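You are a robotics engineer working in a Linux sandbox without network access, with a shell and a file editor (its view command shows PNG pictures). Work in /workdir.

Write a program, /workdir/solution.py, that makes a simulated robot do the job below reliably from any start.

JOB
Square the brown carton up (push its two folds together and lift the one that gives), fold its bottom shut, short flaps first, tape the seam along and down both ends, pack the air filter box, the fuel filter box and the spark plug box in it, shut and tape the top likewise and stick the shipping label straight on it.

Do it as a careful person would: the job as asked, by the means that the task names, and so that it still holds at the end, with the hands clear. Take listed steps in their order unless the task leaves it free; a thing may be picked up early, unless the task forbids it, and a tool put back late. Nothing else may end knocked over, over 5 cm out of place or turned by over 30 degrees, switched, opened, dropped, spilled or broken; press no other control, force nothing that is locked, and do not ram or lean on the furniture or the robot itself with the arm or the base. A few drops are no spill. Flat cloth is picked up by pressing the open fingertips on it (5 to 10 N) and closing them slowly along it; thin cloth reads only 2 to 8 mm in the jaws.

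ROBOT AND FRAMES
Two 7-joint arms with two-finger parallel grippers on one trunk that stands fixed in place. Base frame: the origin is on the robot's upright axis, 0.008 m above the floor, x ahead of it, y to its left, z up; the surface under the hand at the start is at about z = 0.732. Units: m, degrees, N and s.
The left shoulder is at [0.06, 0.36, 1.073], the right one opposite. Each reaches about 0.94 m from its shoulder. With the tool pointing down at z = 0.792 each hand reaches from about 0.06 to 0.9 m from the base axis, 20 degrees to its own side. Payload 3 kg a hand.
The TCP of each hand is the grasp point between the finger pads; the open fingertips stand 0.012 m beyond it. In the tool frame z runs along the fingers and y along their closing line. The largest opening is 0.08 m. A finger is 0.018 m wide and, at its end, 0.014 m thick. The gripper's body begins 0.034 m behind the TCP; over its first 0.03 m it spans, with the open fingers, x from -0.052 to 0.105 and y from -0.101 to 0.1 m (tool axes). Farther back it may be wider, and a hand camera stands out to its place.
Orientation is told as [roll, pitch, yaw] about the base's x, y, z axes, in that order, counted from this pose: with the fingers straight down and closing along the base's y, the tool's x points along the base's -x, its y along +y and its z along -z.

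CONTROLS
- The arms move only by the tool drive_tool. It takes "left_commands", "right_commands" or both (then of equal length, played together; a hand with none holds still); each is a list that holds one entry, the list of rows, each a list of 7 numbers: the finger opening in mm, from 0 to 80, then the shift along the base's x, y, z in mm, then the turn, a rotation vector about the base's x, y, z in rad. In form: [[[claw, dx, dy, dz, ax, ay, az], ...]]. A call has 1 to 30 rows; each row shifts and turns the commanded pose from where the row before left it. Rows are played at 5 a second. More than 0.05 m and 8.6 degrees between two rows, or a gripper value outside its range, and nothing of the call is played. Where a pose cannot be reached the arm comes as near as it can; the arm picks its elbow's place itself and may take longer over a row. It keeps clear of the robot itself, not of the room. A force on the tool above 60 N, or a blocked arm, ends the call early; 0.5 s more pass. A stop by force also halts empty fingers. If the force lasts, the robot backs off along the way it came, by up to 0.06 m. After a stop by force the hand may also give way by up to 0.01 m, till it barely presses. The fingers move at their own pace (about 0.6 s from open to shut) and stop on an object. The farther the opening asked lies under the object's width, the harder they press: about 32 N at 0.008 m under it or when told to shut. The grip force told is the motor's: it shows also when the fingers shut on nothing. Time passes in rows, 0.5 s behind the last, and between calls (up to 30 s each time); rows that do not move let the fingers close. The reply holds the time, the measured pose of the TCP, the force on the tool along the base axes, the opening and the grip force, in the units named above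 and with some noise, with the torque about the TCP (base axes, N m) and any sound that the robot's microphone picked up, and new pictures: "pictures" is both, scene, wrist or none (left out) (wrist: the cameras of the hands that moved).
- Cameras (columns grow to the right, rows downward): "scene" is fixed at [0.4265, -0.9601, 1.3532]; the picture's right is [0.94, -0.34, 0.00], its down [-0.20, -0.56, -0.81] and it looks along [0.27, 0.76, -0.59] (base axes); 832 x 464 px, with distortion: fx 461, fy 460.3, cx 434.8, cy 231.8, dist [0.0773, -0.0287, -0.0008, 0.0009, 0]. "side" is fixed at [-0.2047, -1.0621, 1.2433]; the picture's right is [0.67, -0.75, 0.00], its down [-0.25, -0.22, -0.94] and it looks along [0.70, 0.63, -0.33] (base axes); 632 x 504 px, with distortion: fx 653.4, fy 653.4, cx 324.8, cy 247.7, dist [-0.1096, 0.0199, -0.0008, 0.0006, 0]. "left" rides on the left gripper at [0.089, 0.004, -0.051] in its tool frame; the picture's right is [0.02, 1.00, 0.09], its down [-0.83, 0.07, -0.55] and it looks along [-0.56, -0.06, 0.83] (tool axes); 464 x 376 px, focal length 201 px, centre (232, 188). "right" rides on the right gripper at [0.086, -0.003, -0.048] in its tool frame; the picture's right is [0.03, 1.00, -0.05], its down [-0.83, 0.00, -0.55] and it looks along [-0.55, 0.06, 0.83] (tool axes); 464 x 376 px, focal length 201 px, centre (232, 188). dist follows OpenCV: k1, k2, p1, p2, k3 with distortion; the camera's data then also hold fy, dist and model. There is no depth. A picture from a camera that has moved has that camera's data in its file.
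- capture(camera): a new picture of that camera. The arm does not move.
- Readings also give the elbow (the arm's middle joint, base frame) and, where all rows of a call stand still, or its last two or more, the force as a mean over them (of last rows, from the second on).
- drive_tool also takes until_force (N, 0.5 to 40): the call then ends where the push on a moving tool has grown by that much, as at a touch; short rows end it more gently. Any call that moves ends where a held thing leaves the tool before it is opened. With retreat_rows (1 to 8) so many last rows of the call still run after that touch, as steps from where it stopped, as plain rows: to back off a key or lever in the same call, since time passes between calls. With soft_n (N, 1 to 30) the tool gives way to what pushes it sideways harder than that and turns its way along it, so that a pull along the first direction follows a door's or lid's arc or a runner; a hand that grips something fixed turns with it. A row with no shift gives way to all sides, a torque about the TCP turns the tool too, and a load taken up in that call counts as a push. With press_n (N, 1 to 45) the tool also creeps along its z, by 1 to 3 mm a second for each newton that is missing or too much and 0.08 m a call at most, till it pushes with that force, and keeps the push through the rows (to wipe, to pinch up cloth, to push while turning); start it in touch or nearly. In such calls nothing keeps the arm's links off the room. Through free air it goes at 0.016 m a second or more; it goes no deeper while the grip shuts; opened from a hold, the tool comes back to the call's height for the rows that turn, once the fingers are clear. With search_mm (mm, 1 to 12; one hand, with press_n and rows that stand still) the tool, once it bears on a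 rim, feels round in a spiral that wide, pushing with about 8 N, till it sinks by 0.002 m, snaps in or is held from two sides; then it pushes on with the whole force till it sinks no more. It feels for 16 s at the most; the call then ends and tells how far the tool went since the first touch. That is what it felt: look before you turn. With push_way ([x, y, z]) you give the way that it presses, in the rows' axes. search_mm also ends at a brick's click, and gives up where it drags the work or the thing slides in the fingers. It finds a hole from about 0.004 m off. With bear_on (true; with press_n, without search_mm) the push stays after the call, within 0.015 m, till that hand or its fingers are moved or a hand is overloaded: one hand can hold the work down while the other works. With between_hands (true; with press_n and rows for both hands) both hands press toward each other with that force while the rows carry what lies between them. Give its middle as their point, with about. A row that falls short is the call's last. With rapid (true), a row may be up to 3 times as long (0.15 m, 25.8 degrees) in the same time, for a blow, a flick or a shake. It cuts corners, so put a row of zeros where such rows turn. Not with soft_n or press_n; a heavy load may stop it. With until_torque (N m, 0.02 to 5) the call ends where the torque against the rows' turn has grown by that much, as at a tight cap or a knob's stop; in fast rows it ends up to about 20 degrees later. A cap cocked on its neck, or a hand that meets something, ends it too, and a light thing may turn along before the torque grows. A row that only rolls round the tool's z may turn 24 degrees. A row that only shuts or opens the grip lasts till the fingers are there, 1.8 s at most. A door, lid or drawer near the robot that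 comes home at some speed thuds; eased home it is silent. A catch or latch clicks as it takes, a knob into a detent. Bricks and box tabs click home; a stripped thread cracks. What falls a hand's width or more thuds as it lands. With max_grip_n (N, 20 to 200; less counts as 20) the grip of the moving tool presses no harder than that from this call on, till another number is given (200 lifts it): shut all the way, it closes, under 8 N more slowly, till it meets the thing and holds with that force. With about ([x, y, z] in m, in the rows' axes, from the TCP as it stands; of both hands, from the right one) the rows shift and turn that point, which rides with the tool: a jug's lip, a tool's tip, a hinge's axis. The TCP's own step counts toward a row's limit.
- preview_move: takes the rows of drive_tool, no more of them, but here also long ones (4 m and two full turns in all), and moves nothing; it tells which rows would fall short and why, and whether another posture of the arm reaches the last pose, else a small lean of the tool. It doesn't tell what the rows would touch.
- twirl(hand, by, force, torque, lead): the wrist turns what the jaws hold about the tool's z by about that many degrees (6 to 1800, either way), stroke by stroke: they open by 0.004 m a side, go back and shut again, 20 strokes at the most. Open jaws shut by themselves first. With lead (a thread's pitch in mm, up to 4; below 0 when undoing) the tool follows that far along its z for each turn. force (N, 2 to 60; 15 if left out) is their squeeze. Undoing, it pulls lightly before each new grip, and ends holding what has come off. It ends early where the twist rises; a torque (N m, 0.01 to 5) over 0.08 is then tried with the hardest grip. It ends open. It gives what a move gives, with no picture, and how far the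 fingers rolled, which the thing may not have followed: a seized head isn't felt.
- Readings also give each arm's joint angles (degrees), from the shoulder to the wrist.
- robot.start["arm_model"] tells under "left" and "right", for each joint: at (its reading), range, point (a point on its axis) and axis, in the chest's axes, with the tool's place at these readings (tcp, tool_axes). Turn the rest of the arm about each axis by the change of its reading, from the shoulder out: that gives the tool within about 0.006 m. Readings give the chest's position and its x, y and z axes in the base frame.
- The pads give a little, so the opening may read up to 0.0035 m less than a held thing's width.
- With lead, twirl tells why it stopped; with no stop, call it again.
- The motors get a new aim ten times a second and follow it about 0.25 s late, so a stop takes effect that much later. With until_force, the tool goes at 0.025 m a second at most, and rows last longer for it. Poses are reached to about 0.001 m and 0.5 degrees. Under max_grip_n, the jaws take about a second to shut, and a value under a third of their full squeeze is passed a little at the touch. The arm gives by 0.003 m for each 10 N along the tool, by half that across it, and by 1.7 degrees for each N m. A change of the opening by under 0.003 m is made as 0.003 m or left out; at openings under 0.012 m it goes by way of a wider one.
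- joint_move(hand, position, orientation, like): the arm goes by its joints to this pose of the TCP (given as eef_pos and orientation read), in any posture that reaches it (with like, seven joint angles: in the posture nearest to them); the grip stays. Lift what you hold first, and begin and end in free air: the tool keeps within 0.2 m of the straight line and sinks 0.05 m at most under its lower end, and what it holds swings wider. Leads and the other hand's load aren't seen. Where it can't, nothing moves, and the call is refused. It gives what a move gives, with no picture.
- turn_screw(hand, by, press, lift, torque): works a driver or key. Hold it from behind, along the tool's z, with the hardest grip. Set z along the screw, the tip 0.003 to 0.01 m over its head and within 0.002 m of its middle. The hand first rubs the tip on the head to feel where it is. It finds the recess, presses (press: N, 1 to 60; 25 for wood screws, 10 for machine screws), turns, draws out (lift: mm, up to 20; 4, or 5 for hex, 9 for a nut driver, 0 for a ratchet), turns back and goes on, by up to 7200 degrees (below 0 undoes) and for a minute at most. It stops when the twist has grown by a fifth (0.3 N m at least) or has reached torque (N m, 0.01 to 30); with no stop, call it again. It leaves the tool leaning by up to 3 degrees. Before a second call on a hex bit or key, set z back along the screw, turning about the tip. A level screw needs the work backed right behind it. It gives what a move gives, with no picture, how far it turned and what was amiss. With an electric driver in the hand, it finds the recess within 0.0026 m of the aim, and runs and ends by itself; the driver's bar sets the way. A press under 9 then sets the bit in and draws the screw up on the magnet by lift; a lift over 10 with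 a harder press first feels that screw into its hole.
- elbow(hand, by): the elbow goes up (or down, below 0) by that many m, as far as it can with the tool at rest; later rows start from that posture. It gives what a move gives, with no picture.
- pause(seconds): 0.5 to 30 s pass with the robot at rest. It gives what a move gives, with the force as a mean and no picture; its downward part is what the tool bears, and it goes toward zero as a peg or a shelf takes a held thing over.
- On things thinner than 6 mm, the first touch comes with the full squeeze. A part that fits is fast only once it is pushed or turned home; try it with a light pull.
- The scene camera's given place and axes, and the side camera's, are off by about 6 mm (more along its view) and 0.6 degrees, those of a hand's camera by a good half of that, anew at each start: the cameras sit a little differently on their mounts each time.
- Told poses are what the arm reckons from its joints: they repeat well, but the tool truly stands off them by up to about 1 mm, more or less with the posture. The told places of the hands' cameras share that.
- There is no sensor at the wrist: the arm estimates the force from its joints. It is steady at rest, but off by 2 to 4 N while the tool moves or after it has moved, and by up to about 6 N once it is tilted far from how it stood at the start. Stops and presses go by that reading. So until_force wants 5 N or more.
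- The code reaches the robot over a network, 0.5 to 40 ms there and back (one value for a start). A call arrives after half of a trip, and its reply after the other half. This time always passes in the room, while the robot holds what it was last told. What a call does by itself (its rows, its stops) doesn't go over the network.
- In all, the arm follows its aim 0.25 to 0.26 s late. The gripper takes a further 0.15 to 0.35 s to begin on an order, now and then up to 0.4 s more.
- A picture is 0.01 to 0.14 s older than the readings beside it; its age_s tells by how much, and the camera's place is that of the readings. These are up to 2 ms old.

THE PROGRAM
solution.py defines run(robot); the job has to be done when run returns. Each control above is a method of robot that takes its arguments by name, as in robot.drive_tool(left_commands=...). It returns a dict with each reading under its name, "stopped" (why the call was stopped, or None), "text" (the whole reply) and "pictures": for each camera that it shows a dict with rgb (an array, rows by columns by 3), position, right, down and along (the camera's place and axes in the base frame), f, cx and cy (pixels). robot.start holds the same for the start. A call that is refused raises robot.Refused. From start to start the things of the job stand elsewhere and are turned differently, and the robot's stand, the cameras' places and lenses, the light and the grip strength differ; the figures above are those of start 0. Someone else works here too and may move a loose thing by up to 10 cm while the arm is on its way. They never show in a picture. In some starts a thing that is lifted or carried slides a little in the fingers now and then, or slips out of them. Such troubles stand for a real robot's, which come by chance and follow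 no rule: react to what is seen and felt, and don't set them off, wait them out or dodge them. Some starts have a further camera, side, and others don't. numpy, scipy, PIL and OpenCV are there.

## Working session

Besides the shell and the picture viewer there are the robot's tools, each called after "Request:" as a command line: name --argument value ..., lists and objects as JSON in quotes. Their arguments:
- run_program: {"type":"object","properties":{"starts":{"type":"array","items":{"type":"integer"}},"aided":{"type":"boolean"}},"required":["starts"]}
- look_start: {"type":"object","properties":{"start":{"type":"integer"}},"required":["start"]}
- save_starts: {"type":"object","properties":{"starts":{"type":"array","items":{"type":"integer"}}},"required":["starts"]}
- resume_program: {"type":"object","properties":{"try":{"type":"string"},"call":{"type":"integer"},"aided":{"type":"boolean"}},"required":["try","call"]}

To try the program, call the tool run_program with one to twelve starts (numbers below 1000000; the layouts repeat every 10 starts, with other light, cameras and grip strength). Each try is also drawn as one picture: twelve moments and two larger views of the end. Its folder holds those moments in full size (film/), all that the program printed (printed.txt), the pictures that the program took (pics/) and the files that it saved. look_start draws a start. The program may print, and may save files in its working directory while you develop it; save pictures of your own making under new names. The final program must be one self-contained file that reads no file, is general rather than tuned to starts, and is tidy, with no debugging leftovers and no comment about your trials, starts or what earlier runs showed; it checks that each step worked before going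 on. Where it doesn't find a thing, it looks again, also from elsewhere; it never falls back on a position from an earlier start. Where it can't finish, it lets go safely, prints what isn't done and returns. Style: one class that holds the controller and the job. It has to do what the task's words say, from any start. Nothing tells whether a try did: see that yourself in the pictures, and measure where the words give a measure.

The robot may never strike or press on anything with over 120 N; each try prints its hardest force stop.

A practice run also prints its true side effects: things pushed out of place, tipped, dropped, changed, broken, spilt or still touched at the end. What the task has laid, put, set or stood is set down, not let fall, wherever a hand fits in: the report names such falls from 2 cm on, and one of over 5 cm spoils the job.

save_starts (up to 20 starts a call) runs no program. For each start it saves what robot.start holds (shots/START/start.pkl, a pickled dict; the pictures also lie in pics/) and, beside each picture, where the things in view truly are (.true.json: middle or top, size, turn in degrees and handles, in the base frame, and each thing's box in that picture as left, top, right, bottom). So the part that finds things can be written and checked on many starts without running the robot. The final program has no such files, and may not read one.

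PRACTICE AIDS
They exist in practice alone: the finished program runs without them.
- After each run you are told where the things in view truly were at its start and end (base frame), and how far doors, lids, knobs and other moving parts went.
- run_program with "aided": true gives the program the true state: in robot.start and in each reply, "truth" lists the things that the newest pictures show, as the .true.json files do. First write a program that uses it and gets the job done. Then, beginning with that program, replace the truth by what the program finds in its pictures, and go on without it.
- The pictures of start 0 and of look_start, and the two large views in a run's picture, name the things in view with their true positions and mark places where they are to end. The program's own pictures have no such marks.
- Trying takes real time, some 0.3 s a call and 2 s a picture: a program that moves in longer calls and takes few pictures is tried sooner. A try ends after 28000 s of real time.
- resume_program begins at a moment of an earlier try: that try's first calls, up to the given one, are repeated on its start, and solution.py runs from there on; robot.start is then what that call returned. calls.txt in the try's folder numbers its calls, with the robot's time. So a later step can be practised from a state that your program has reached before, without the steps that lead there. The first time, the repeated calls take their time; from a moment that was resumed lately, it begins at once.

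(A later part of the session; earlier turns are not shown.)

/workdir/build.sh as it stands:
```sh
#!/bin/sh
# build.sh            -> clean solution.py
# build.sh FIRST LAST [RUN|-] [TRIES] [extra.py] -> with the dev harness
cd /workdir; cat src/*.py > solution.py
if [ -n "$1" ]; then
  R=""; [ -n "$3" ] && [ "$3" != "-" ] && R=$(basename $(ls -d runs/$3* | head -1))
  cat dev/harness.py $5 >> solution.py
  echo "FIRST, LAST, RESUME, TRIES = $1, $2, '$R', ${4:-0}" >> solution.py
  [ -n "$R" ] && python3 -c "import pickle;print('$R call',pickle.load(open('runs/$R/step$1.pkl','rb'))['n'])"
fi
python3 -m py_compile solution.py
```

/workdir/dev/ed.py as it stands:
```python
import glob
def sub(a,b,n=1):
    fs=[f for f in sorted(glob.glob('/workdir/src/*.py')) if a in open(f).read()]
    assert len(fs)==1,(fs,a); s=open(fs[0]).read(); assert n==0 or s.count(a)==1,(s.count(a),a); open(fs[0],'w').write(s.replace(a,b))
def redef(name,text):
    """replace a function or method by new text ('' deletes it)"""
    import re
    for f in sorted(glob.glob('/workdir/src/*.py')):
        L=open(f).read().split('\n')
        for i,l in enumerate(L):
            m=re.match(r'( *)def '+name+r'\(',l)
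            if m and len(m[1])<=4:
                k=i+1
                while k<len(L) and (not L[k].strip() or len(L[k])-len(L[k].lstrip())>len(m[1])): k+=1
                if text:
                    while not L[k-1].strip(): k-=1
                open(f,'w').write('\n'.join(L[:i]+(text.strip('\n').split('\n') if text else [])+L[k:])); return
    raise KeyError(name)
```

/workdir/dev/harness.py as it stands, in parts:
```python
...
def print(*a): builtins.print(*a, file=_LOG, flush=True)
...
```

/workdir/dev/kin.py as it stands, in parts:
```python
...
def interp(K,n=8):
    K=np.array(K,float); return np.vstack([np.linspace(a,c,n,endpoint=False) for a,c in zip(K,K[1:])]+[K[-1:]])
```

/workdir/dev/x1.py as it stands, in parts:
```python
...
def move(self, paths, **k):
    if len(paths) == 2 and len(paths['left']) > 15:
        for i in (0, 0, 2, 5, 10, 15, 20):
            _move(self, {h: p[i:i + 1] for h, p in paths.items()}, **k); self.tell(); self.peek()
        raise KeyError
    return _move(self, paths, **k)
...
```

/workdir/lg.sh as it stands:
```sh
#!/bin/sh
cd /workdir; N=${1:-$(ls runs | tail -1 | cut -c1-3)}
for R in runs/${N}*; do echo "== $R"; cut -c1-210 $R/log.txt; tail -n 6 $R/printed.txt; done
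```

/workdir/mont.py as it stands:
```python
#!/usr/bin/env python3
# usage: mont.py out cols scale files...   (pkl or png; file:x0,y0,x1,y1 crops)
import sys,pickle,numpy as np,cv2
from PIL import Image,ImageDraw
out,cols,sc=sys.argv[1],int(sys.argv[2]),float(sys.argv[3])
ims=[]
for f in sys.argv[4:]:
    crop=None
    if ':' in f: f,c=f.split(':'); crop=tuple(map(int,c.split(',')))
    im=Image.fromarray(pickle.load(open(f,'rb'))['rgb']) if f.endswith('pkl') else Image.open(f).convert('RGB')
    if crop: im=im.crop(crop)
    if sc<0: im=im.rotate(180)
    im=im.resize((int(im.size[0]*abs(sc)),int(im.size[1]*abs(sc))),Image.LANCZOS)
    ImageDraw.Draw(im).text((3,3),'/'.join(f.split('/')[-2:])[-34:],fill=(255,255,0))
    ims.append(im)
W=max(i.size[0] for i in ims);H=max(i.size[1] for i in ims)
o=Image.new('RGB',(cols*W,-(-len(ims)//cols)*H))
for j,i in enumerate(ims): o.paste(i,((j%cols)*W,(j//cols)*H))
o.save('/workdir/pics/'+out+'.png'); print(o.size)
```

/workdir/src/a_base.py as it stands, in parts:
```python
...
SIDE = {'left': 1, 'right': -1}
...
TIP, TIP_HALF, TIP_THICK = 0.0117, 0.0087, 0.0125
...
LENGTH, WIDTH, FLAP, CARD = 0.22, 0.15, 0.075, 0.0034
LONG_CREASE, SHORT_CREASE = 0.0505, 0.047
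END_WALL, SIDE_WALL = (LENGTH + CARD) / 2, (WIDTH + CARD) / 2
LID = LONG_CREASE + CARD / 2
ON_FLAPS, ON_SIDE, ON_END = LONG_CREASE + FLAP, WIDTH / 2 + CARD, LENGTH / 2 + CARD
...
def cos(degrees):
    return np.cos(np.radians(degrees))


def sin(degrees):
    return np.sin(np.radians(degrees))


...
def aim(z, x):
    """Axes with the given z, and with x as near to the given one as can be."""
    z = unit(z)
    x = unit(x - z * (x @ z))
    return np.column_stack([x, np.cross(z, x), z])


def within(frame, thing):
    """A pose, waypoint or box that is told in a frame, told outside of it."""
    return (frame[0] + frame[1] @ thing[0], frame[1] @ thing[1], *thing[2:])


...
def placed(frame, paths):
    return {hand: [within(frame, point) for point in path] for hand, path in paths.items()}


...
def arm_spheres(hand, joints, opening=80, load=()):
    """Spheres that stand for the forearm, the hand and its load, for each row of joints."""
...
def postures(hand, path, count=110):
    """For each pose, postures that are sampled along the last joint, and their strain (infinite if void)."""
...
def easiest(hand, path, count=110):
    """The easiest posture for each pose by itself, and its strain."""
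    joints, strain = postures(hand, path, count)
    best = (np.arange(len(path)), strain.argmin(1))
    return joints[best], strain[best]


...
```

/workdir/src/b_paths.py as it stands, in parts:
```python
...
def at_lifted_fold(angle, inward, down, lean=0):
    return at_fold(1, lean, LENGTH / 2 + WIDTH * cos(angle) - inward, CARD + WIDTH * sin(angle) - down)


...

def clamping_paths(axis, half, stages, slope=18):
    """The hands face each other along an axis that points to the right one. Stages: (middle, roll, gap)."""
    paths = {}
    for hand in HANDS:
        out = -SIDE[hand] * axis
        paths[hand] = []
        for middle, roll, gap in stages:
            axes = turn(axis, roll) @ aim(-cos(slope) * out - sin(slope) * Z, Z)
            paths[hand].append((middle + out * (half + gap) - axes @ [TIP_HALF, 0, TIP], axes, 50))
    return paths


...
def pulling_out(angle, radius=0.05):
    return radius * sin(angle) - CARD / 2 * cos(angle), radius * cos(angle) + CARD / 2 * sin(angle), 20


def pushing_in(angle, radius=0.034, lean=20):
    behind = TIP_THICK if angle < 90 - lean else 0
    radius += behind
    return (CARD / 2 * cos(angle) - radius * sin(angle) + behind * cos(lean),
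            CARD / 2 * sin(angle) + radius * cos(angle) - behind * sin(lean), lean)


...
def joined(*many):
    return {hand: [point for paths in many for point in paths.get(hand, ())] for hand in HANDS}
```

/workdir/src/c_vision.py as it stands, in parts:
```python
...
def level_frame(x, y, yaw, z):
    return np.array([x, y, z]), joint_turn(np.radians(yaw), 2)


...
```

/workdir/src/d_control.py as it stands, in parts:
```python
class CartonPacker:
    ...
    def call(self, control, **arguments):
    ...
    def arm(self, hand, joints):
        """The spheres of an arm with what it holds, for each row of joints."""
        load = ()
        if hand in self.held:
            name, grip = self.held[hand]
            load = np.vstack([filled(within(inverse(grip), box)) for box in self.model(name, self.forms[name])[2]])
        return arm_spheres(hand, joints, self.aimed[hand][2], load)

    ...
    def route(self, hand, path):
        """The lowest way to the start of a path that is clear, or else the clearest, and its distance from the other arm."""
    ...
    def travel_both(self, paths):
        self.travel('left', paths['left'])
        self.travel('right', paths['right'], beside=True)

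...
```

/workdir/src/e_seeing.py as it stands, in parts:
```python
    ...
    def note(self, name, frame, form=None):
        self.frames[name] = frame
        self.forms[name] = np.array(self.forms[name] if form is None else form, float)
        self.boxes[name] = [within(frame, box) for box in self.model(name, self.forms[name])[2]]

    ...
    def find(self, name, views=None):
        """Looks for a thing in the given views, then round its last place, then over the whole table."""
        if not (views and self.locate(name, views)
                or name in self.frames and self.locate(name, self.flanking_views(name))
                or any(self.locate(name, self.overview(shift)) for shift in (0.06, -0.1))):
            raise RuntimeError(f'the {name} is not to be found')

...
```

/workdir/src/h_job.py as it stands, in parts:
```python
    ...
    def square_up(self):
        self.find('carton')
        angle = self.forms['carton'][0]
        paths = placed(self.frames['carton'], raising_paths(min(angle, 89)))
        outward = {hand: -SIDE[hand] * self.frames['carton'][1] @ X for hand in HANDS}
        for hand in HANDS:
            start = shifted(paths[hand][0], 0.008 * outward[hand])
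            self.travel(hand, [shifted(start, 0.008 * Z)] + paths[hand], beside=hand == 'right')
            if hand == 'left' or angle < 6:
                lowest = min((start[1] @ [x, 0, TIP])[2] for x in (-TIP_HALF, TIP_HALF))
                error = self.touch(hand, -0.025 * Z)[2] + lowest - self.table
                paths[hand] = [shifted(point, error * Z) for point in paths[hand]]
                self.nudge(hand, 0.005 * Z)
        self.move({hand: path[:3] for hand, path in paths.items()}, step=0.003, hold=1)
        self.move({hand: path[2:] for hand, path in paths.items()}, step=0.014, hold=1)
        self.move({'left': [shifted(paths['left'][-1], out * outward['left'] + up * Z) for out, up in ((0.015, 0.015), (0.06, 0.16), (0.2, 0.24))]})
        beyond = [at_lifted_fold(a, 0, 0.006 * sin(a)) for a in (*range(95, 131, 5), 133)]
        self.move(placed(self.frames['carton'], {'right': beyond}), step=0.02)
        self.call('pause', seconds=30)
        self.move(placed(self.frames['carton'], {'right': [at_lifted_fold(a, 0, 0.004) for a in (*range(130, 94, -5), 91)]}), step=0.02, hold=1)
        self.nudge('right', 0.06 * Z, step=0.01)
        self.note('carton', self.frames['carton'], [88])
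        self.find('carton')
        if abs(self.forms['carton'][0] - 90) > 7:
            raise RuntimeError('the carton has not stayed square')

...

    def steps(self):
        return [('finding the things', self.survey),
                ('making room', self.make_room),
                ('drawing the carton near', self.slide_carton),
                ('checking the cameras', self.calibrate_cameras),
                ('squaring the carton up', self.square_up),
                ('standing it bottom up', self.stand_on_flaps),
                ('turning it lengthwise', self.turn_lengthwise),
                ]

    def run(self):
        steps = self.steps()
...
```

View /workdir/pics/out.png

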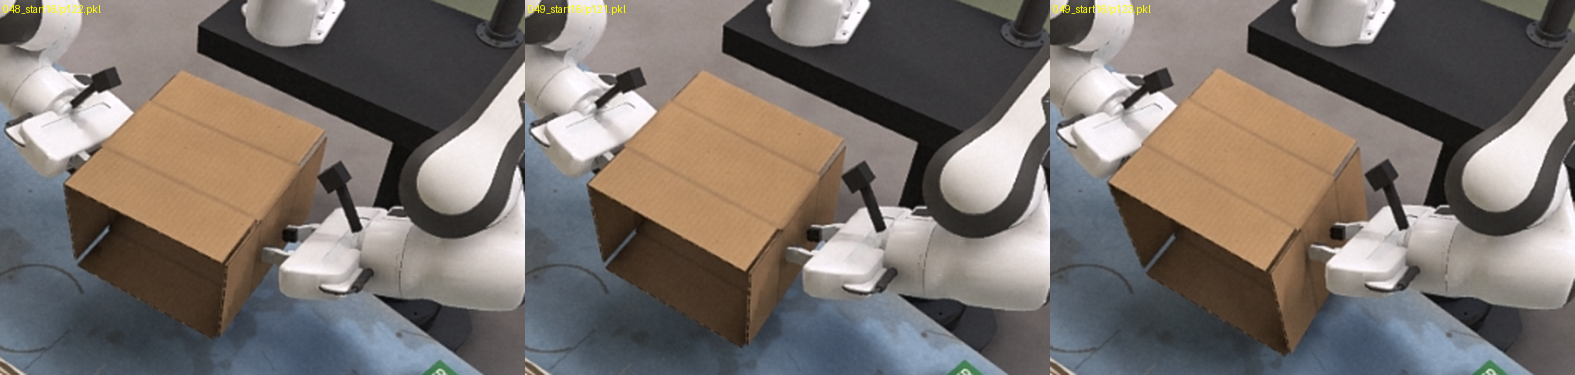

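```bash
cd /workdir && cat dev/e10.py dev/e11.py | head -40; for r in 018 019 020; do head -c 1300 runs/${r}_*/log.txt; done
```

```text
def run(robot):
    b = Bot(robot); restore(b, '014_start16', 15)
    O, u, z0 = b.S['O'], b.S['u'], b.S['z0']
    R = frame(-Z, u)
    def R_(th, dn):
        t = np.radians(th); return O + u * (0.16 + 0.15 * np.cos(t)) + Z * (z0[1] + 0.0032 + 0.15 * np.sin(t) - dn) - R @ [-0.0087, 0, 0.0117], R, 50
    def ang():
        b.snap('scene'); return round(180 - b.truth['brown carton back wall']['now'], 1)
    def regrab():
        c = np.array(b.truth['brown carton back wall']['centre']); th = ang()
        def P(t, dn): return c + u * (0.06 + 0.15 * (np.cos(np.radians(t)) - np.cos(np.radians(th)))) + Z * (0.0017 + 0.0117 - dn + 0.15 * (np.sin(np.radians(t)) - np.sin(np.radians(th)))), R, 50
        b.go(right=P(th, -0.02)); b.go(right=P(th, 0.005), step=0.01)
        return th, P
    b.go(right=[R_(t, 0.005) for t in range(95, 136, 5)], step=0.02, hold=2); print(ang())
    b.go(right=[R_(t, 0.003) for t in range(130, 104, -5)], step=0.02, hold=2); print(ang())
    b.go(right=(b.cmd['right'][0] + 0.04 * Z, None), step=0.004)
    print('free', ang(), (b.wait(1), ang())[1], (b.wait(5), ang())[1], (b.wait(30), ang())[1])
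    for tgt, dwell, rel in ((133, 30, 105), (90, 1, 90), (90, 30, 90), (100, 1, 100), (110, 1, 110), (80, 1, 80), (70, 1, 70), (60, 1, 60), (50, 1, 50)):
        th, P = regrab()
        b.go(right=[P(t, 0.005) for t in np.linspace(th, tgt, 12)[1:]], hold=2); a = ang(); f0 = b.F('right'); b.wait(dwell); f1 = b.F('right')
        if rel != tgt: b.go(right=[P(t, 0.005) for t in np.linspace(tgt, rel, 7)[1:]], hold=1)
        a2 = ang()
        b.go(right=(b.cmd['right'][0] + 0.05 * Z, None), step=0.004)
        print((tgt, dwell, rel), a, f0, f1, a2, 'free', ang(), (b.wait(1), ang())[1], (b.wait(5), ang())[1], (b.wait(30), ang())[1])
def run(robot):
    b = Bot(robot); restore(b, '016_start16', 22); zt = 0.746
    C, R, th = carton_frame(b, 'lying'); u = R[:, 0]
    b.go(right=(b.cmd['right'][0] + 0.06 * Z + 0.05 * R[:, 0], None))
    dd = lambda a: rot(u, a) @ -Z
    for a0, de, gs in ((0, 40, (-0.008, -0.014, -0.02)), (0, 15, (-0.008, -0.014, -0.02))):
        both = lambda L, **k: b.go(left=[clamp(c, u, -1, dd(a), g, de) for c, a, g in L], right=[clamp(c, u, 1, dd(a), g, de) for c, a, g in L], **k)
        C_ = C + (0.04 * Z if de < 30 else 0)
        both([(C_ + 0.16 * Z, a0, 0.05)]); both([(C_, a0, 0.015)], hold=2); brief(b, 'free')
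        both([(C_ + 0.02 * Z, a0, 0.015)], step=0.004, hold=2); brief(b, 'free up')
        both([(C_, a0, 0.015)], step=0.004, hold=2); brief(b, 'free down')
        for g in gs:
            both([(C_, a0, g)], step=0.006, hold=2); brief(b, 'sq')
            both([(C_ + 0.02 * Z, a0, g)], step=0.004, hold=2); brief(b, 'up'); carton_frame(b)
            b.wait(5); carton_frame(b)
            both([(C_, a0, g)], step=0.004, hold=2); brief(b, 'down')
   TEXT ['taken']
  CARTON lying [ 0.707  -0.1934  0.824 ] u [ 0.071 -0.997  0.   ] top [0.997 0.071 0.   ] th 92.5 {}
[26] free L [0.6958, -0.0514, 0.8252] F[0.7, 1.8, -0.1] R [0.7168, -0.3355, 0.8244] F[2.0, 1.5, -0.4]
[27] free up L [0.6958, -0.0516, 0.8457] F[1.5, -0.2, -0.4] R [0.7171, -0.3358, 0.8442] F[1.6, 0.9, -1.9]
[28] free down L [0.6957, -0.0515, 0.8257] F[0.9, 1.9, -1.1] R [0.7163, -0.3354, 0.8249] F[0.8, 0.6, -0.5]
[29] sq L [0.7, -0.0665, 0.8249] F[-0.6, 16.7, -2.2] R [0.7161, -0.3226, 0.8254] F[1.9, -14.3, -0.8]
[30] up L [0.7007, -0.0666, 0.8459] F[0.7, 16.3, -1.8] R [0.7165, -0.3228, 0.8455] F[2.0, -14.5, -2.0]
  CARTON  [ 0.707  -0.1949  0.8241] u [ 0.071 -0.997  0.   ] top [0.997 0.071 0.001] th 91.1 {}
  CARTON  [ 0.707  -0.1949  0.8241] u [ 0.071 -0.997  0.   ] top [0.997 0.071 0.001] th 91.1 {}
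[34] down L [0.7001, -0.0666, 0.8247] F[0.4, 17.0, 0.2] R [0.7173, -0.3228, 0.8256] F[1.6, -13.4, -0.7]
[35] sq L [0.7023, -0.0669, 0.825] F[-1.3, 27.1, -0.7] R [0.7173, -0.323, 0.826] F[2.4, -22.9, -0.5]
[36] up L [0.7, -0.075, 0.846] F[1.0, 11.3, -2.9] R [0.7163, -0.3127, 0.8464] F[1.9, -7.8, -1.0]
  CARTON  [ 0.7067 -0.1937  0.8472] u [ 0.071 -0.972 -0.226] top [0.997 0.073 0.003] th 117.5 {}
  CARTON  [ 0.7067 -0.1937  0.8472] u [ 0.071 -0.971 -0.226] top [0.9970 0 h 0.0121 [-4.1 24.9 23.4] [  0.2 -23.3  22. ] mu 1.07
0 10 h 0.0122 [-3.9 27.1 24.6] [  1.5 -21.1  21.2] mu 1.06
0 20 h 0.0121 [-2.8 29.6 26.1] [  0.7 -20.8  20.2] mu 1.09
   TEXT ['right hand out of reach, approached as far as the arm can: row 19 (row 19: joint 2, 7 at its end (1 is at the shoulder); short by 0.001 m and 4.0 degrees)']
   OFF right 0.0031 34.9
   TEXT ['right hand out of reach, approached as far as the arm can: row 1 (row 1: joint 2, 7 at its end (1 is at the shoulder); short by 0.01 m and 7.0 degrees)']
   OFF right 0.0495 34.9
   TEXT ['right hand out of reach, approached as far as the arm can: row 1 (row 1: joint 2, 7 at its end (1 is at the shoulder); short by 0.004 m and 2.0 degrees)']
   OFF right 0.067 34.8
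   TEXT ['right hand out of reach, approached as far as the arm can: row 1 (row 1: joint 2, 7 at its end (1 is at the shoulder); short by 0.004 m and 2.0 degrees)']
   OFF right 0.0713 34.3
   OFF right 0.0508 29.4
0 25 h 0.0654 [ 0.2 -0.6  0.3] [ 0.1 -0.2 -0.5] mu 2.03
   TEXT ['right hand out of reach, approached as far as the arm can: row 1 (row 1: joint 2, 7 at its end (1 is at the shoulder); short by 0.01 m and 7.0 degrees)']
   OFF right 0.0385 29.0
   TEXT ['right hand out of reach, approached as far as the arm can: row 1 (row 1: joint 2, 7   jm right [ 32.  41. -34. 101.  30.  47.  70.] 0.12 [31.0, 41.1, -32.5, 101.1, 29.2, 46.5, 70.4] [-0.0003  0.0004  0.0003]
50 20 h 0.0126 [-1.2 20.6 17.5] [ -0.4 -15.7  14.4] mu 1.14
50 25 h 0.0124 [-3.9 21.7 19. ] [ -1.1 -17.6  14.3] mu 1.18
50 30 h 0.0127 [-0.9 23.8 18.9] [  0.2 -15.7  15.9] mu 1.13
50 35 h 0.0124 [-0.5 23.  18.4] [  0.3 -18.4  14.7] mu 1.25
50 40 h 0.0122 [-1.4 21.1 18.5] [  1.7 -19.2  16.5] mu 1.15
   OFF right 0.0059 0.2 [4.3, 43.7, -14.4, 93.4, 55.1, 67.2, 45.5]
50 48 h 0.0122 [-0.2  0.3 16. ] [-0.4 -1.6 15.6] mu 0.06
```

```bash
cd /workdir && python3 - <<'E'
exec(open('/workdir/dev/ed.py').read())
sub("stages, slope=18):","stages, slope=9):")
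sub("- axes @ [TIP_HALF, 0, TIP], axes, 50))","- axes @ [TIP_HALF, 0, TIP], axes, 60))")
sub("""[at_lifted_fold(a, 0, 0.004) for a in (*range(130, 94, -5), 91)]""","""[at_lifted_fold(a, 0, 0.004) for a in (*range(130, 94, -5), 92)]""")
sub('''    def steps(self):''','''    def work_flaps(self, make_paths, *legs, dwell=0):
        """Takes both hands to the first stage of some work on two flaps and through its legs, resting before the last."""
        paths = [placed(self.frames['carton'], make_paths(self.middle, stages)) for stages in legs]
        self.travel_both(joined(*paths))
        for leg in paths[:-1]:
            if self.move(leg, until_force=24):
                raise RuntimeError('a flap does not give')
        self.call('pause', seconds=dwell)
        self.move(paths[-1], step=0.012)

    def spread_long_flaps(self):
        """Bends the long flaps outward, so that the hands get in between them."""
        angle, *flaps = self.forms['carton']
        if max(flaps[::2]) > -35:
            inside = -0.014 - FLAP * sin(max(*flaps[::2], 0))
            self.work_flaps(long_flap_paths, [(inside, 0.095, 20), (inside, 0.05, 20)] + [pulling_out(a) for a in range(0, 91, 10)],
                            [pulling_out(a) for a in range(80, 29, -10)] + [(0.03, 0.13, 20)], dwell=20)
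            self.note('carton', self.frames['carton'], [angle, -50, flaps[1], -50, flaps[3]])
            self.find('carton')
            if max(self.forms['carton'][1::2]) > -35:
                raise RuntimeError('a long flap has not stayed out')

    def fold_short_flaps(self):
        """Bends the short flaps far enough in for them to spring back to level."""
        self.spread_long_flaps()
        angle, *flaps = self.forms['carton']
        first = min(*flaps[1::2], 60)
        fold = [(a, np.interp(a, (0, 90), (0.05, 0.03)), 0) for a in np.linspace(first, 160, 17)]
        self.work_flaps(short_flap_paths, [(first, 0.1, 0.01), (first, 0.05, 0.01)] + fold,
                        [(a, 0.03, 0) for a in range(150, 69, -10)] + [(20, 0.1, 0)], dwell=30)
        self.note('carton', self.frames['carton'], [angle, flaps[0], 90, flaps[2], 90])
        self.find('carton')

    def fold_long_flaps(self):
        angle, *flaps = self.forms['carton']
        under = [(0.1, 0.09, 35), (0.095, 0.018, 35), (0.06, 0.024, 35), (0.03, 0.036, 28)]
        self.work_flaps(long_flap_paths, under + [pushing_in(a) for a in range(0, 101, 10)],
                        [pushing_in(a) for a in range(90, 29, -10)] + [(0.06, 0.13, 20)], dwell=25)
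        self.note('carton', self.frames['carton'], [angle, 50, 90, 50, 90])
        self.find('carton')
        if min(self.forms['carton'][1::2]) < 38:
            raise RuntimeError('a long flap has not stayed in')

    def steps(self):''')
sub('''self.turn_lengthwise),
''','''self.turn_lengthwise),
                ('folding the short bottom flaps', self.fold_short_flaps),
                ('folding the long bottom flaps', self.fold_long_flaps),
''')
E
./build.sh 5 8 047 1
```

```text
047_start16 call 114
```

Request:
resume_program --try "047_start16" --call 114 --aided true

```text
start 16: the program ran to its end; ended at 361 s after 51 calls; force stops 0; side effects: spares carton left bottom is still touched; picture: runs/051_start16/film.png
truly, at the start (base frame, m): brown carton middle [0.703, -0.138, 0.747], turned -86.0 degrees; air filter box middle [0.68, 0.252, 0.765], turned 167.0 degrees; brown carton inside top [0.658, -0.141, 0.824], turned -86.0 degrees; fuel filter box middle [0.796, 0.106, 0.765], turned 158.0 degrees; spark plug box middle [0.667, 0.14, 0.759], turned 64.0 degrees; shipping label middle [0.857, 0.215, 0.821], turned -112.0 degrees; brown carton back bottom flap middle [0.625, -0.294, 0.756], turned to 0.0 degrees (shut 90.0, open 0.0); brown carton right bottom flap middle [0.632, -0.328, 0.75], turned to -0.0 degrees (shut 90.0, open 0.0); brown carton back wall middle [0.714, -0.287, 0.756], turned to 178.0 degrees (shut 90.0, open 0.0); brown carton right wall middle [0.716, -0.322, 0.75], turned to 2.0 degrees (shut 90.0, open 0.0); brown carton front bottom flap middle [0.614, -0.144, 0.747], turned to 0.0 degrees (shut 90.0, open 0.0); brown carton left bottom flap middle [0.616, -0.109, 0.754], turned to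 0.0 degrees (shut 90.0, open 0.0); brown carton back top flap middle [0.802, -0.281, 0.756], turned to 0.0 degrees (shut 90.0, open 0.0); brown carton left wall middle [0.7, -0.103, 0.754], turned to 2.0 degrees (shut 90.0, open 0.0); brown carton right top flap middle [0.801, -0.316, 0.75], turned to -0.0 degrees (shut 90.0, open 0.0); label feeder middle [0.881, 0.205, 0.783], turned -112.0 degrees
truly, at the end (base frame, m): brown carton middle [0.62, -0.211, 0.872], turned -9.0 degrees; air filter box middle [0.68, 0.252, 0.765], turned 167.0 degrees; brown carton inside top [0.633, -0.135, 0.917], turned -9.0 degrees; fuel filter box middle [0.654, 0.364, 0.765], turned 159.0 degrees; spark plug box middle [0.759, 0.342, 0.759], turned 64.0 degrees; shipping label middle [0.857, 0.215, 0.821], turned -112.0 degrees; brown carton left bottom flap middle [0.555, -0.123, 0.94], turned to 56.4 degrees (shut 90.0, open 0.0); brown carton right bottom flap middle [0.725, -0.15, 0.952], turned to 31.0 degrees (shut 90.0, open 0.0); brown carton left wall middle [0.524, -0.117, 0.872], turned to 88.6 degrees (shut 90.0, open 0.0); brown carton back bottom flap middle [0.653, -0.03, 0.947], turned to -51.1 degrees (shut 90.0, open 0.0); brown carton front bottom flap middle [0.616, -0.24, 0.947], turned to -51.4 degrees (shut 90.0, open 0.0); brown carton right wall middle [0.745, -0.153, 0.872], turned to 88.6 degrees (shut 90.0, open 0.0); brown carton back wall middle [0.648, -0.06, 0.872], turned to 91.4 degrees (shut 90.0, open 0.0); brown carton left top flap middle [0.524, -0.117, 0.787], turned to -0.0 degrees (shut 90.0, open 0.0); brown carton back top flap middle [0.648, -0.06, 0.783], turned to 1.1 degrees (shut 90.0, open 0.0); brown carton front top flap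 middle [0.62, -0.211, 0.783], turned to 0.0 degrees (shut 90.0, open 0.0)
truly, parts that move: brown carton back bottom flap turns from 90 (shut) to 0 (open) degrees: 0 at the start, -87.1 to 0.3 on the way, -51.1 at the end; brown carton right bottom flap turns from 90 (shut) to 0 (open) degrees: -0 at the start, -0 to 59.8 on the way, 31 at the end; brown carton back wall turns from 90 (shut) to 0 (open) degrees: 178 at the start, 88.1 to 178 on the way, 91.4 at the end; brown carton right wall turns from 90 (shut) to 0 (open) degrees: 2 at the start, 2 to 91.9 on the way, 88.6 at the end; brown carton front bottom flap turns from 90 (shut) to 0 (open) degrees: 0 at the start, -87.5 to 0.1 on the way, -51.4 at the end; brown carton left bottom flap turns from 90 (shut) to 0 (open) degrees: 0 at the start, 0 to 66.9 on the way, 56.4 at the end; brown carton back top flap turns from 90 (shut) to 0 (open) degrees: 0 at the start, 0 to 1.1 on the way, 1.1 at the end; brown carton left wall turns from 90 (shut) to 0 (open) degrees: 2 at the start, 2 to 91.9 on the way, 88.6 at the end
```

```bash
cd /workdir && ./lg.sh
```

```text
== runs/051_start16
STEP 5 standing it bottom up (call 114, t 229, cpu 0)
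  [129] carton v[125, 129] [0.85] [  0.634  -0.136 -79.801] [89.8  0.5 -0.8  0.5  0.2] true th 89.8 at [  0.8  -0.6 125.6] yaw 0.0 tilt 0.0 flaps [0, 0, 0, 0]
STEP 6 turning it lengthwise (call 129, t 262, cpu 1)
  [147] carton v[145, 147] [0.92] [  0.636  -0.136 -10.32 ] [90.1  0.6 -0.5  0.2 -0.1] true th 89.7 at [  0.2  -1.1 125.6] yaw 0.2 tilt 0.0 flaps [0, 0, 0, 0]
STEP 7 folding the short bottom flaps (call 147, t 295, cpu 1)
  [157] carton v[155, 157] [0.89] [  0.636  -0.135 -10.256] [ 89.6 -51.9  -0.6 -51.2  -0.4] true th 89.3 at [  0.1  -0.9 125.6] yaw 0.1 tilt 0.0 flaps [-52, 0, -51, 0]
fold_short_flaps: a flap does not give
   [164] drive_tool F4  ['left hand out of reach, approached as far as the arm can: row 1 (row 1: the arm would meet the other arm; short by 0.006 m and 0.0 degrees)']
Traceback (most recent call last):
  File "solution.py", line 1417, in run
    try: self.attempt(*step, **({'tries': TRIES} if TRIES else {}))
         ~~~~~~~~~~~~^^^^^^^^^^^^^^^^^^^^^^^^^^^^^^^^^^^^^^^^^^^^^^
  File "solution.py", line 1160, in attempt
    raise RuntimeError(trouble) from None
RuntimeError: a flap does not give
```

```bash
cd /workdir && R=runs/051_start16; ls $R/film | tail -3; tail -8 $R/calls.txt | tr '\n' ';'; python3 mont.py out 2 1 $(ls $R/film/* | tail -2)
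```

```text
09_347s.png
10_347s.png
11_361s.png
158 336.4 s joint_move;159 338.9 s joint_move;160 342.9 s drive_tool;161 347.0 s joint_move;162 350.9 s drive_tool;163 358.6 s drive_tool;164 359.3 s drive_tool;165 360.6 s drive_tool;(1280, 400)
```

View /workdir/pics/out.png

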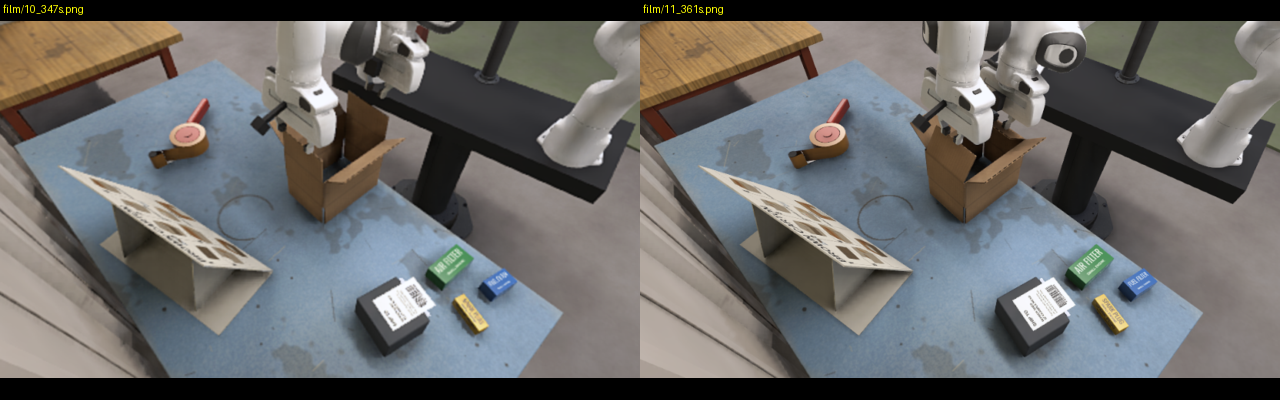

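```bash
cd /workdir && cat > dev/c1.py <<'E'
exec(open('/workdir/dev/off.py').read())
def sf(middle,hand,lean,angle,radius,y=0):
    out=-SIDE[hand]*X; axes=aim(-cos(lean)*Z-sin(lean)*out,out)
    along,off=cos(angle)*Z-sin(angle)*out,cos(angle)*out+sin(angle)*Z
    touch=END_WALL*out+(middle+SHORT_CREASE)*Z+radius*along+CARD/2*off+y*Y
    return touch-axes@[TIP_HALF*np.clip((angle+lean-90)/15,-1,1),0,TIP],axes,30
def dist(a,b): return (np.linalg.norm(a[:,None,:3]-b[:,:3],axis=-1)-a[:,None,3]-b[:,3]).min()
for P in ((0.635,-0.135,-10),(0.687,-0.037,-17.5),(0.665,0.037,-15),(0.62,-0.162,-2.5),(0.665,-0.175,-15)):
  F=level_frame(*P,0.74); print(P)
  for m in (ON_FLAPS,LID):
    for ll,lr in ((15,-8),(35,-8),(35,0),(20,0),(20,10)):
        row=[]
        for ang in (75,160):
            l=min(ll,20) if ang>100 else ll
            qL,sL=easiest('left',[within(F,sf(m,'left',l,ang,0.032))]); A=arm_spheres('left',qL)[0]
            Q,S=postures('right',[within(F,sf(m,'right',lr,ang,0.032))]); ok=np.isfinite(S[0]); Q,S=Q[0][ok],S[0][ok]
            if not len(S): row.append('---'); continue
            D=np.array([dist(A,b) for b in arm_spheres('right',Q)])
            row.append(f'a{ang}: s{S.min():.2f} '+' '.join('%4d'%(1000*D[S<=S.min()+e].max()) for e in (0,0.03,0.08,0.15)))
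        if m==LID: print('  ',ll,lr,' | '.join(row))
E
python3 dev/c1.py
```

```text
(0.635, -0.135, -10)
   15 -8 a75: s0.00  -48  -29  -22  -16 | a160: s0.00  -36  -16  -10   -3
   35 -8 a75: s0.00   -5   11   22   33 | a160: s0.00  -14    1    6   12
   35 0 a75: s0.00    3   14   26   36 | a160: s0.00   16   20   27   35
   20 0 a75: s0.00    1    4   15   22 | a160: s0.00   16   20   27   35
   20 10 a75: s0.00   29   35   39   47 | a160: s0.00   40   54   58   61
(0.687, -0.037, -17.5)
   15 -8 a75: s0.00  -29  -22  -16   -7 | a160: s0.00  -23  -10   -7    0
   35 -8 a75: s0.00   21   28   33   39 | a160: s0.00   -6    6    9   16
   35 0 a75: s0.00   29   37   47   52 | a160: s0.00   12   23   35   37
   20 0 a75: s0.00    0   12   22   25 | a160: s0.00   12   23   35   37
   20 10 a75: s0.04   26   31   36   42 | a160: s0.24   44   48   53   53
(0.665, 0.037, -15)
   15 -8 a75: s0.00  -24  -19  -12   -7 | a160: s0.00  -14  -10   -3    0
   35 -8 a75: s0.00   27   30   36   39 | a160: s0.00    0    6   12   16
   35 0 a75: s0.00   48   58   59   61 | a160: s0.00   15   29   35   37
   20 0 a75: s0.00    3   18   22   25 | a160: s0.00   15   29   35   37
   20 10 --- | ---
(0.62, -0.162, -2.5)
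   15 -8 a75: s0.00  -35  -16  -16  -16 | a160: s0.00  -27  -11  -11  -11
   35 -8 a75: s0.00  -29   -1   11   22 | a160: s0.00   -6   -6    1    3
   35 0 a75: s0.00  -12   10   14   26 | a160: s0.00    8   16   18   25
   20 0 a75: s0.00    8    8    8   13 | a160: s0.00    8   16   18   25
   20 10 a75: s0.00   20   32   34   34 | a160: s0.00   30   44   47   53
(0.665, -0.175, -15)
   15 -8 a75: s0.00  -50  -30  -22  -16 | a160: s0.00  -38  -23  -10   -7
   35 -8 a75: s0.00   13   26   28   33 | a160: s0.00  -16   -4    6    9
   35 0 a75: s0.00   28   36   48   58 | a160: s0.00   14   18   26   35
   20 0 a75: s0.00   -1    1   14   22 | a160: s0.00   14   18   26   35
   20 10 a75: s0.00   24   33   38   41 | a160: s0.00   40   52   54   59
```

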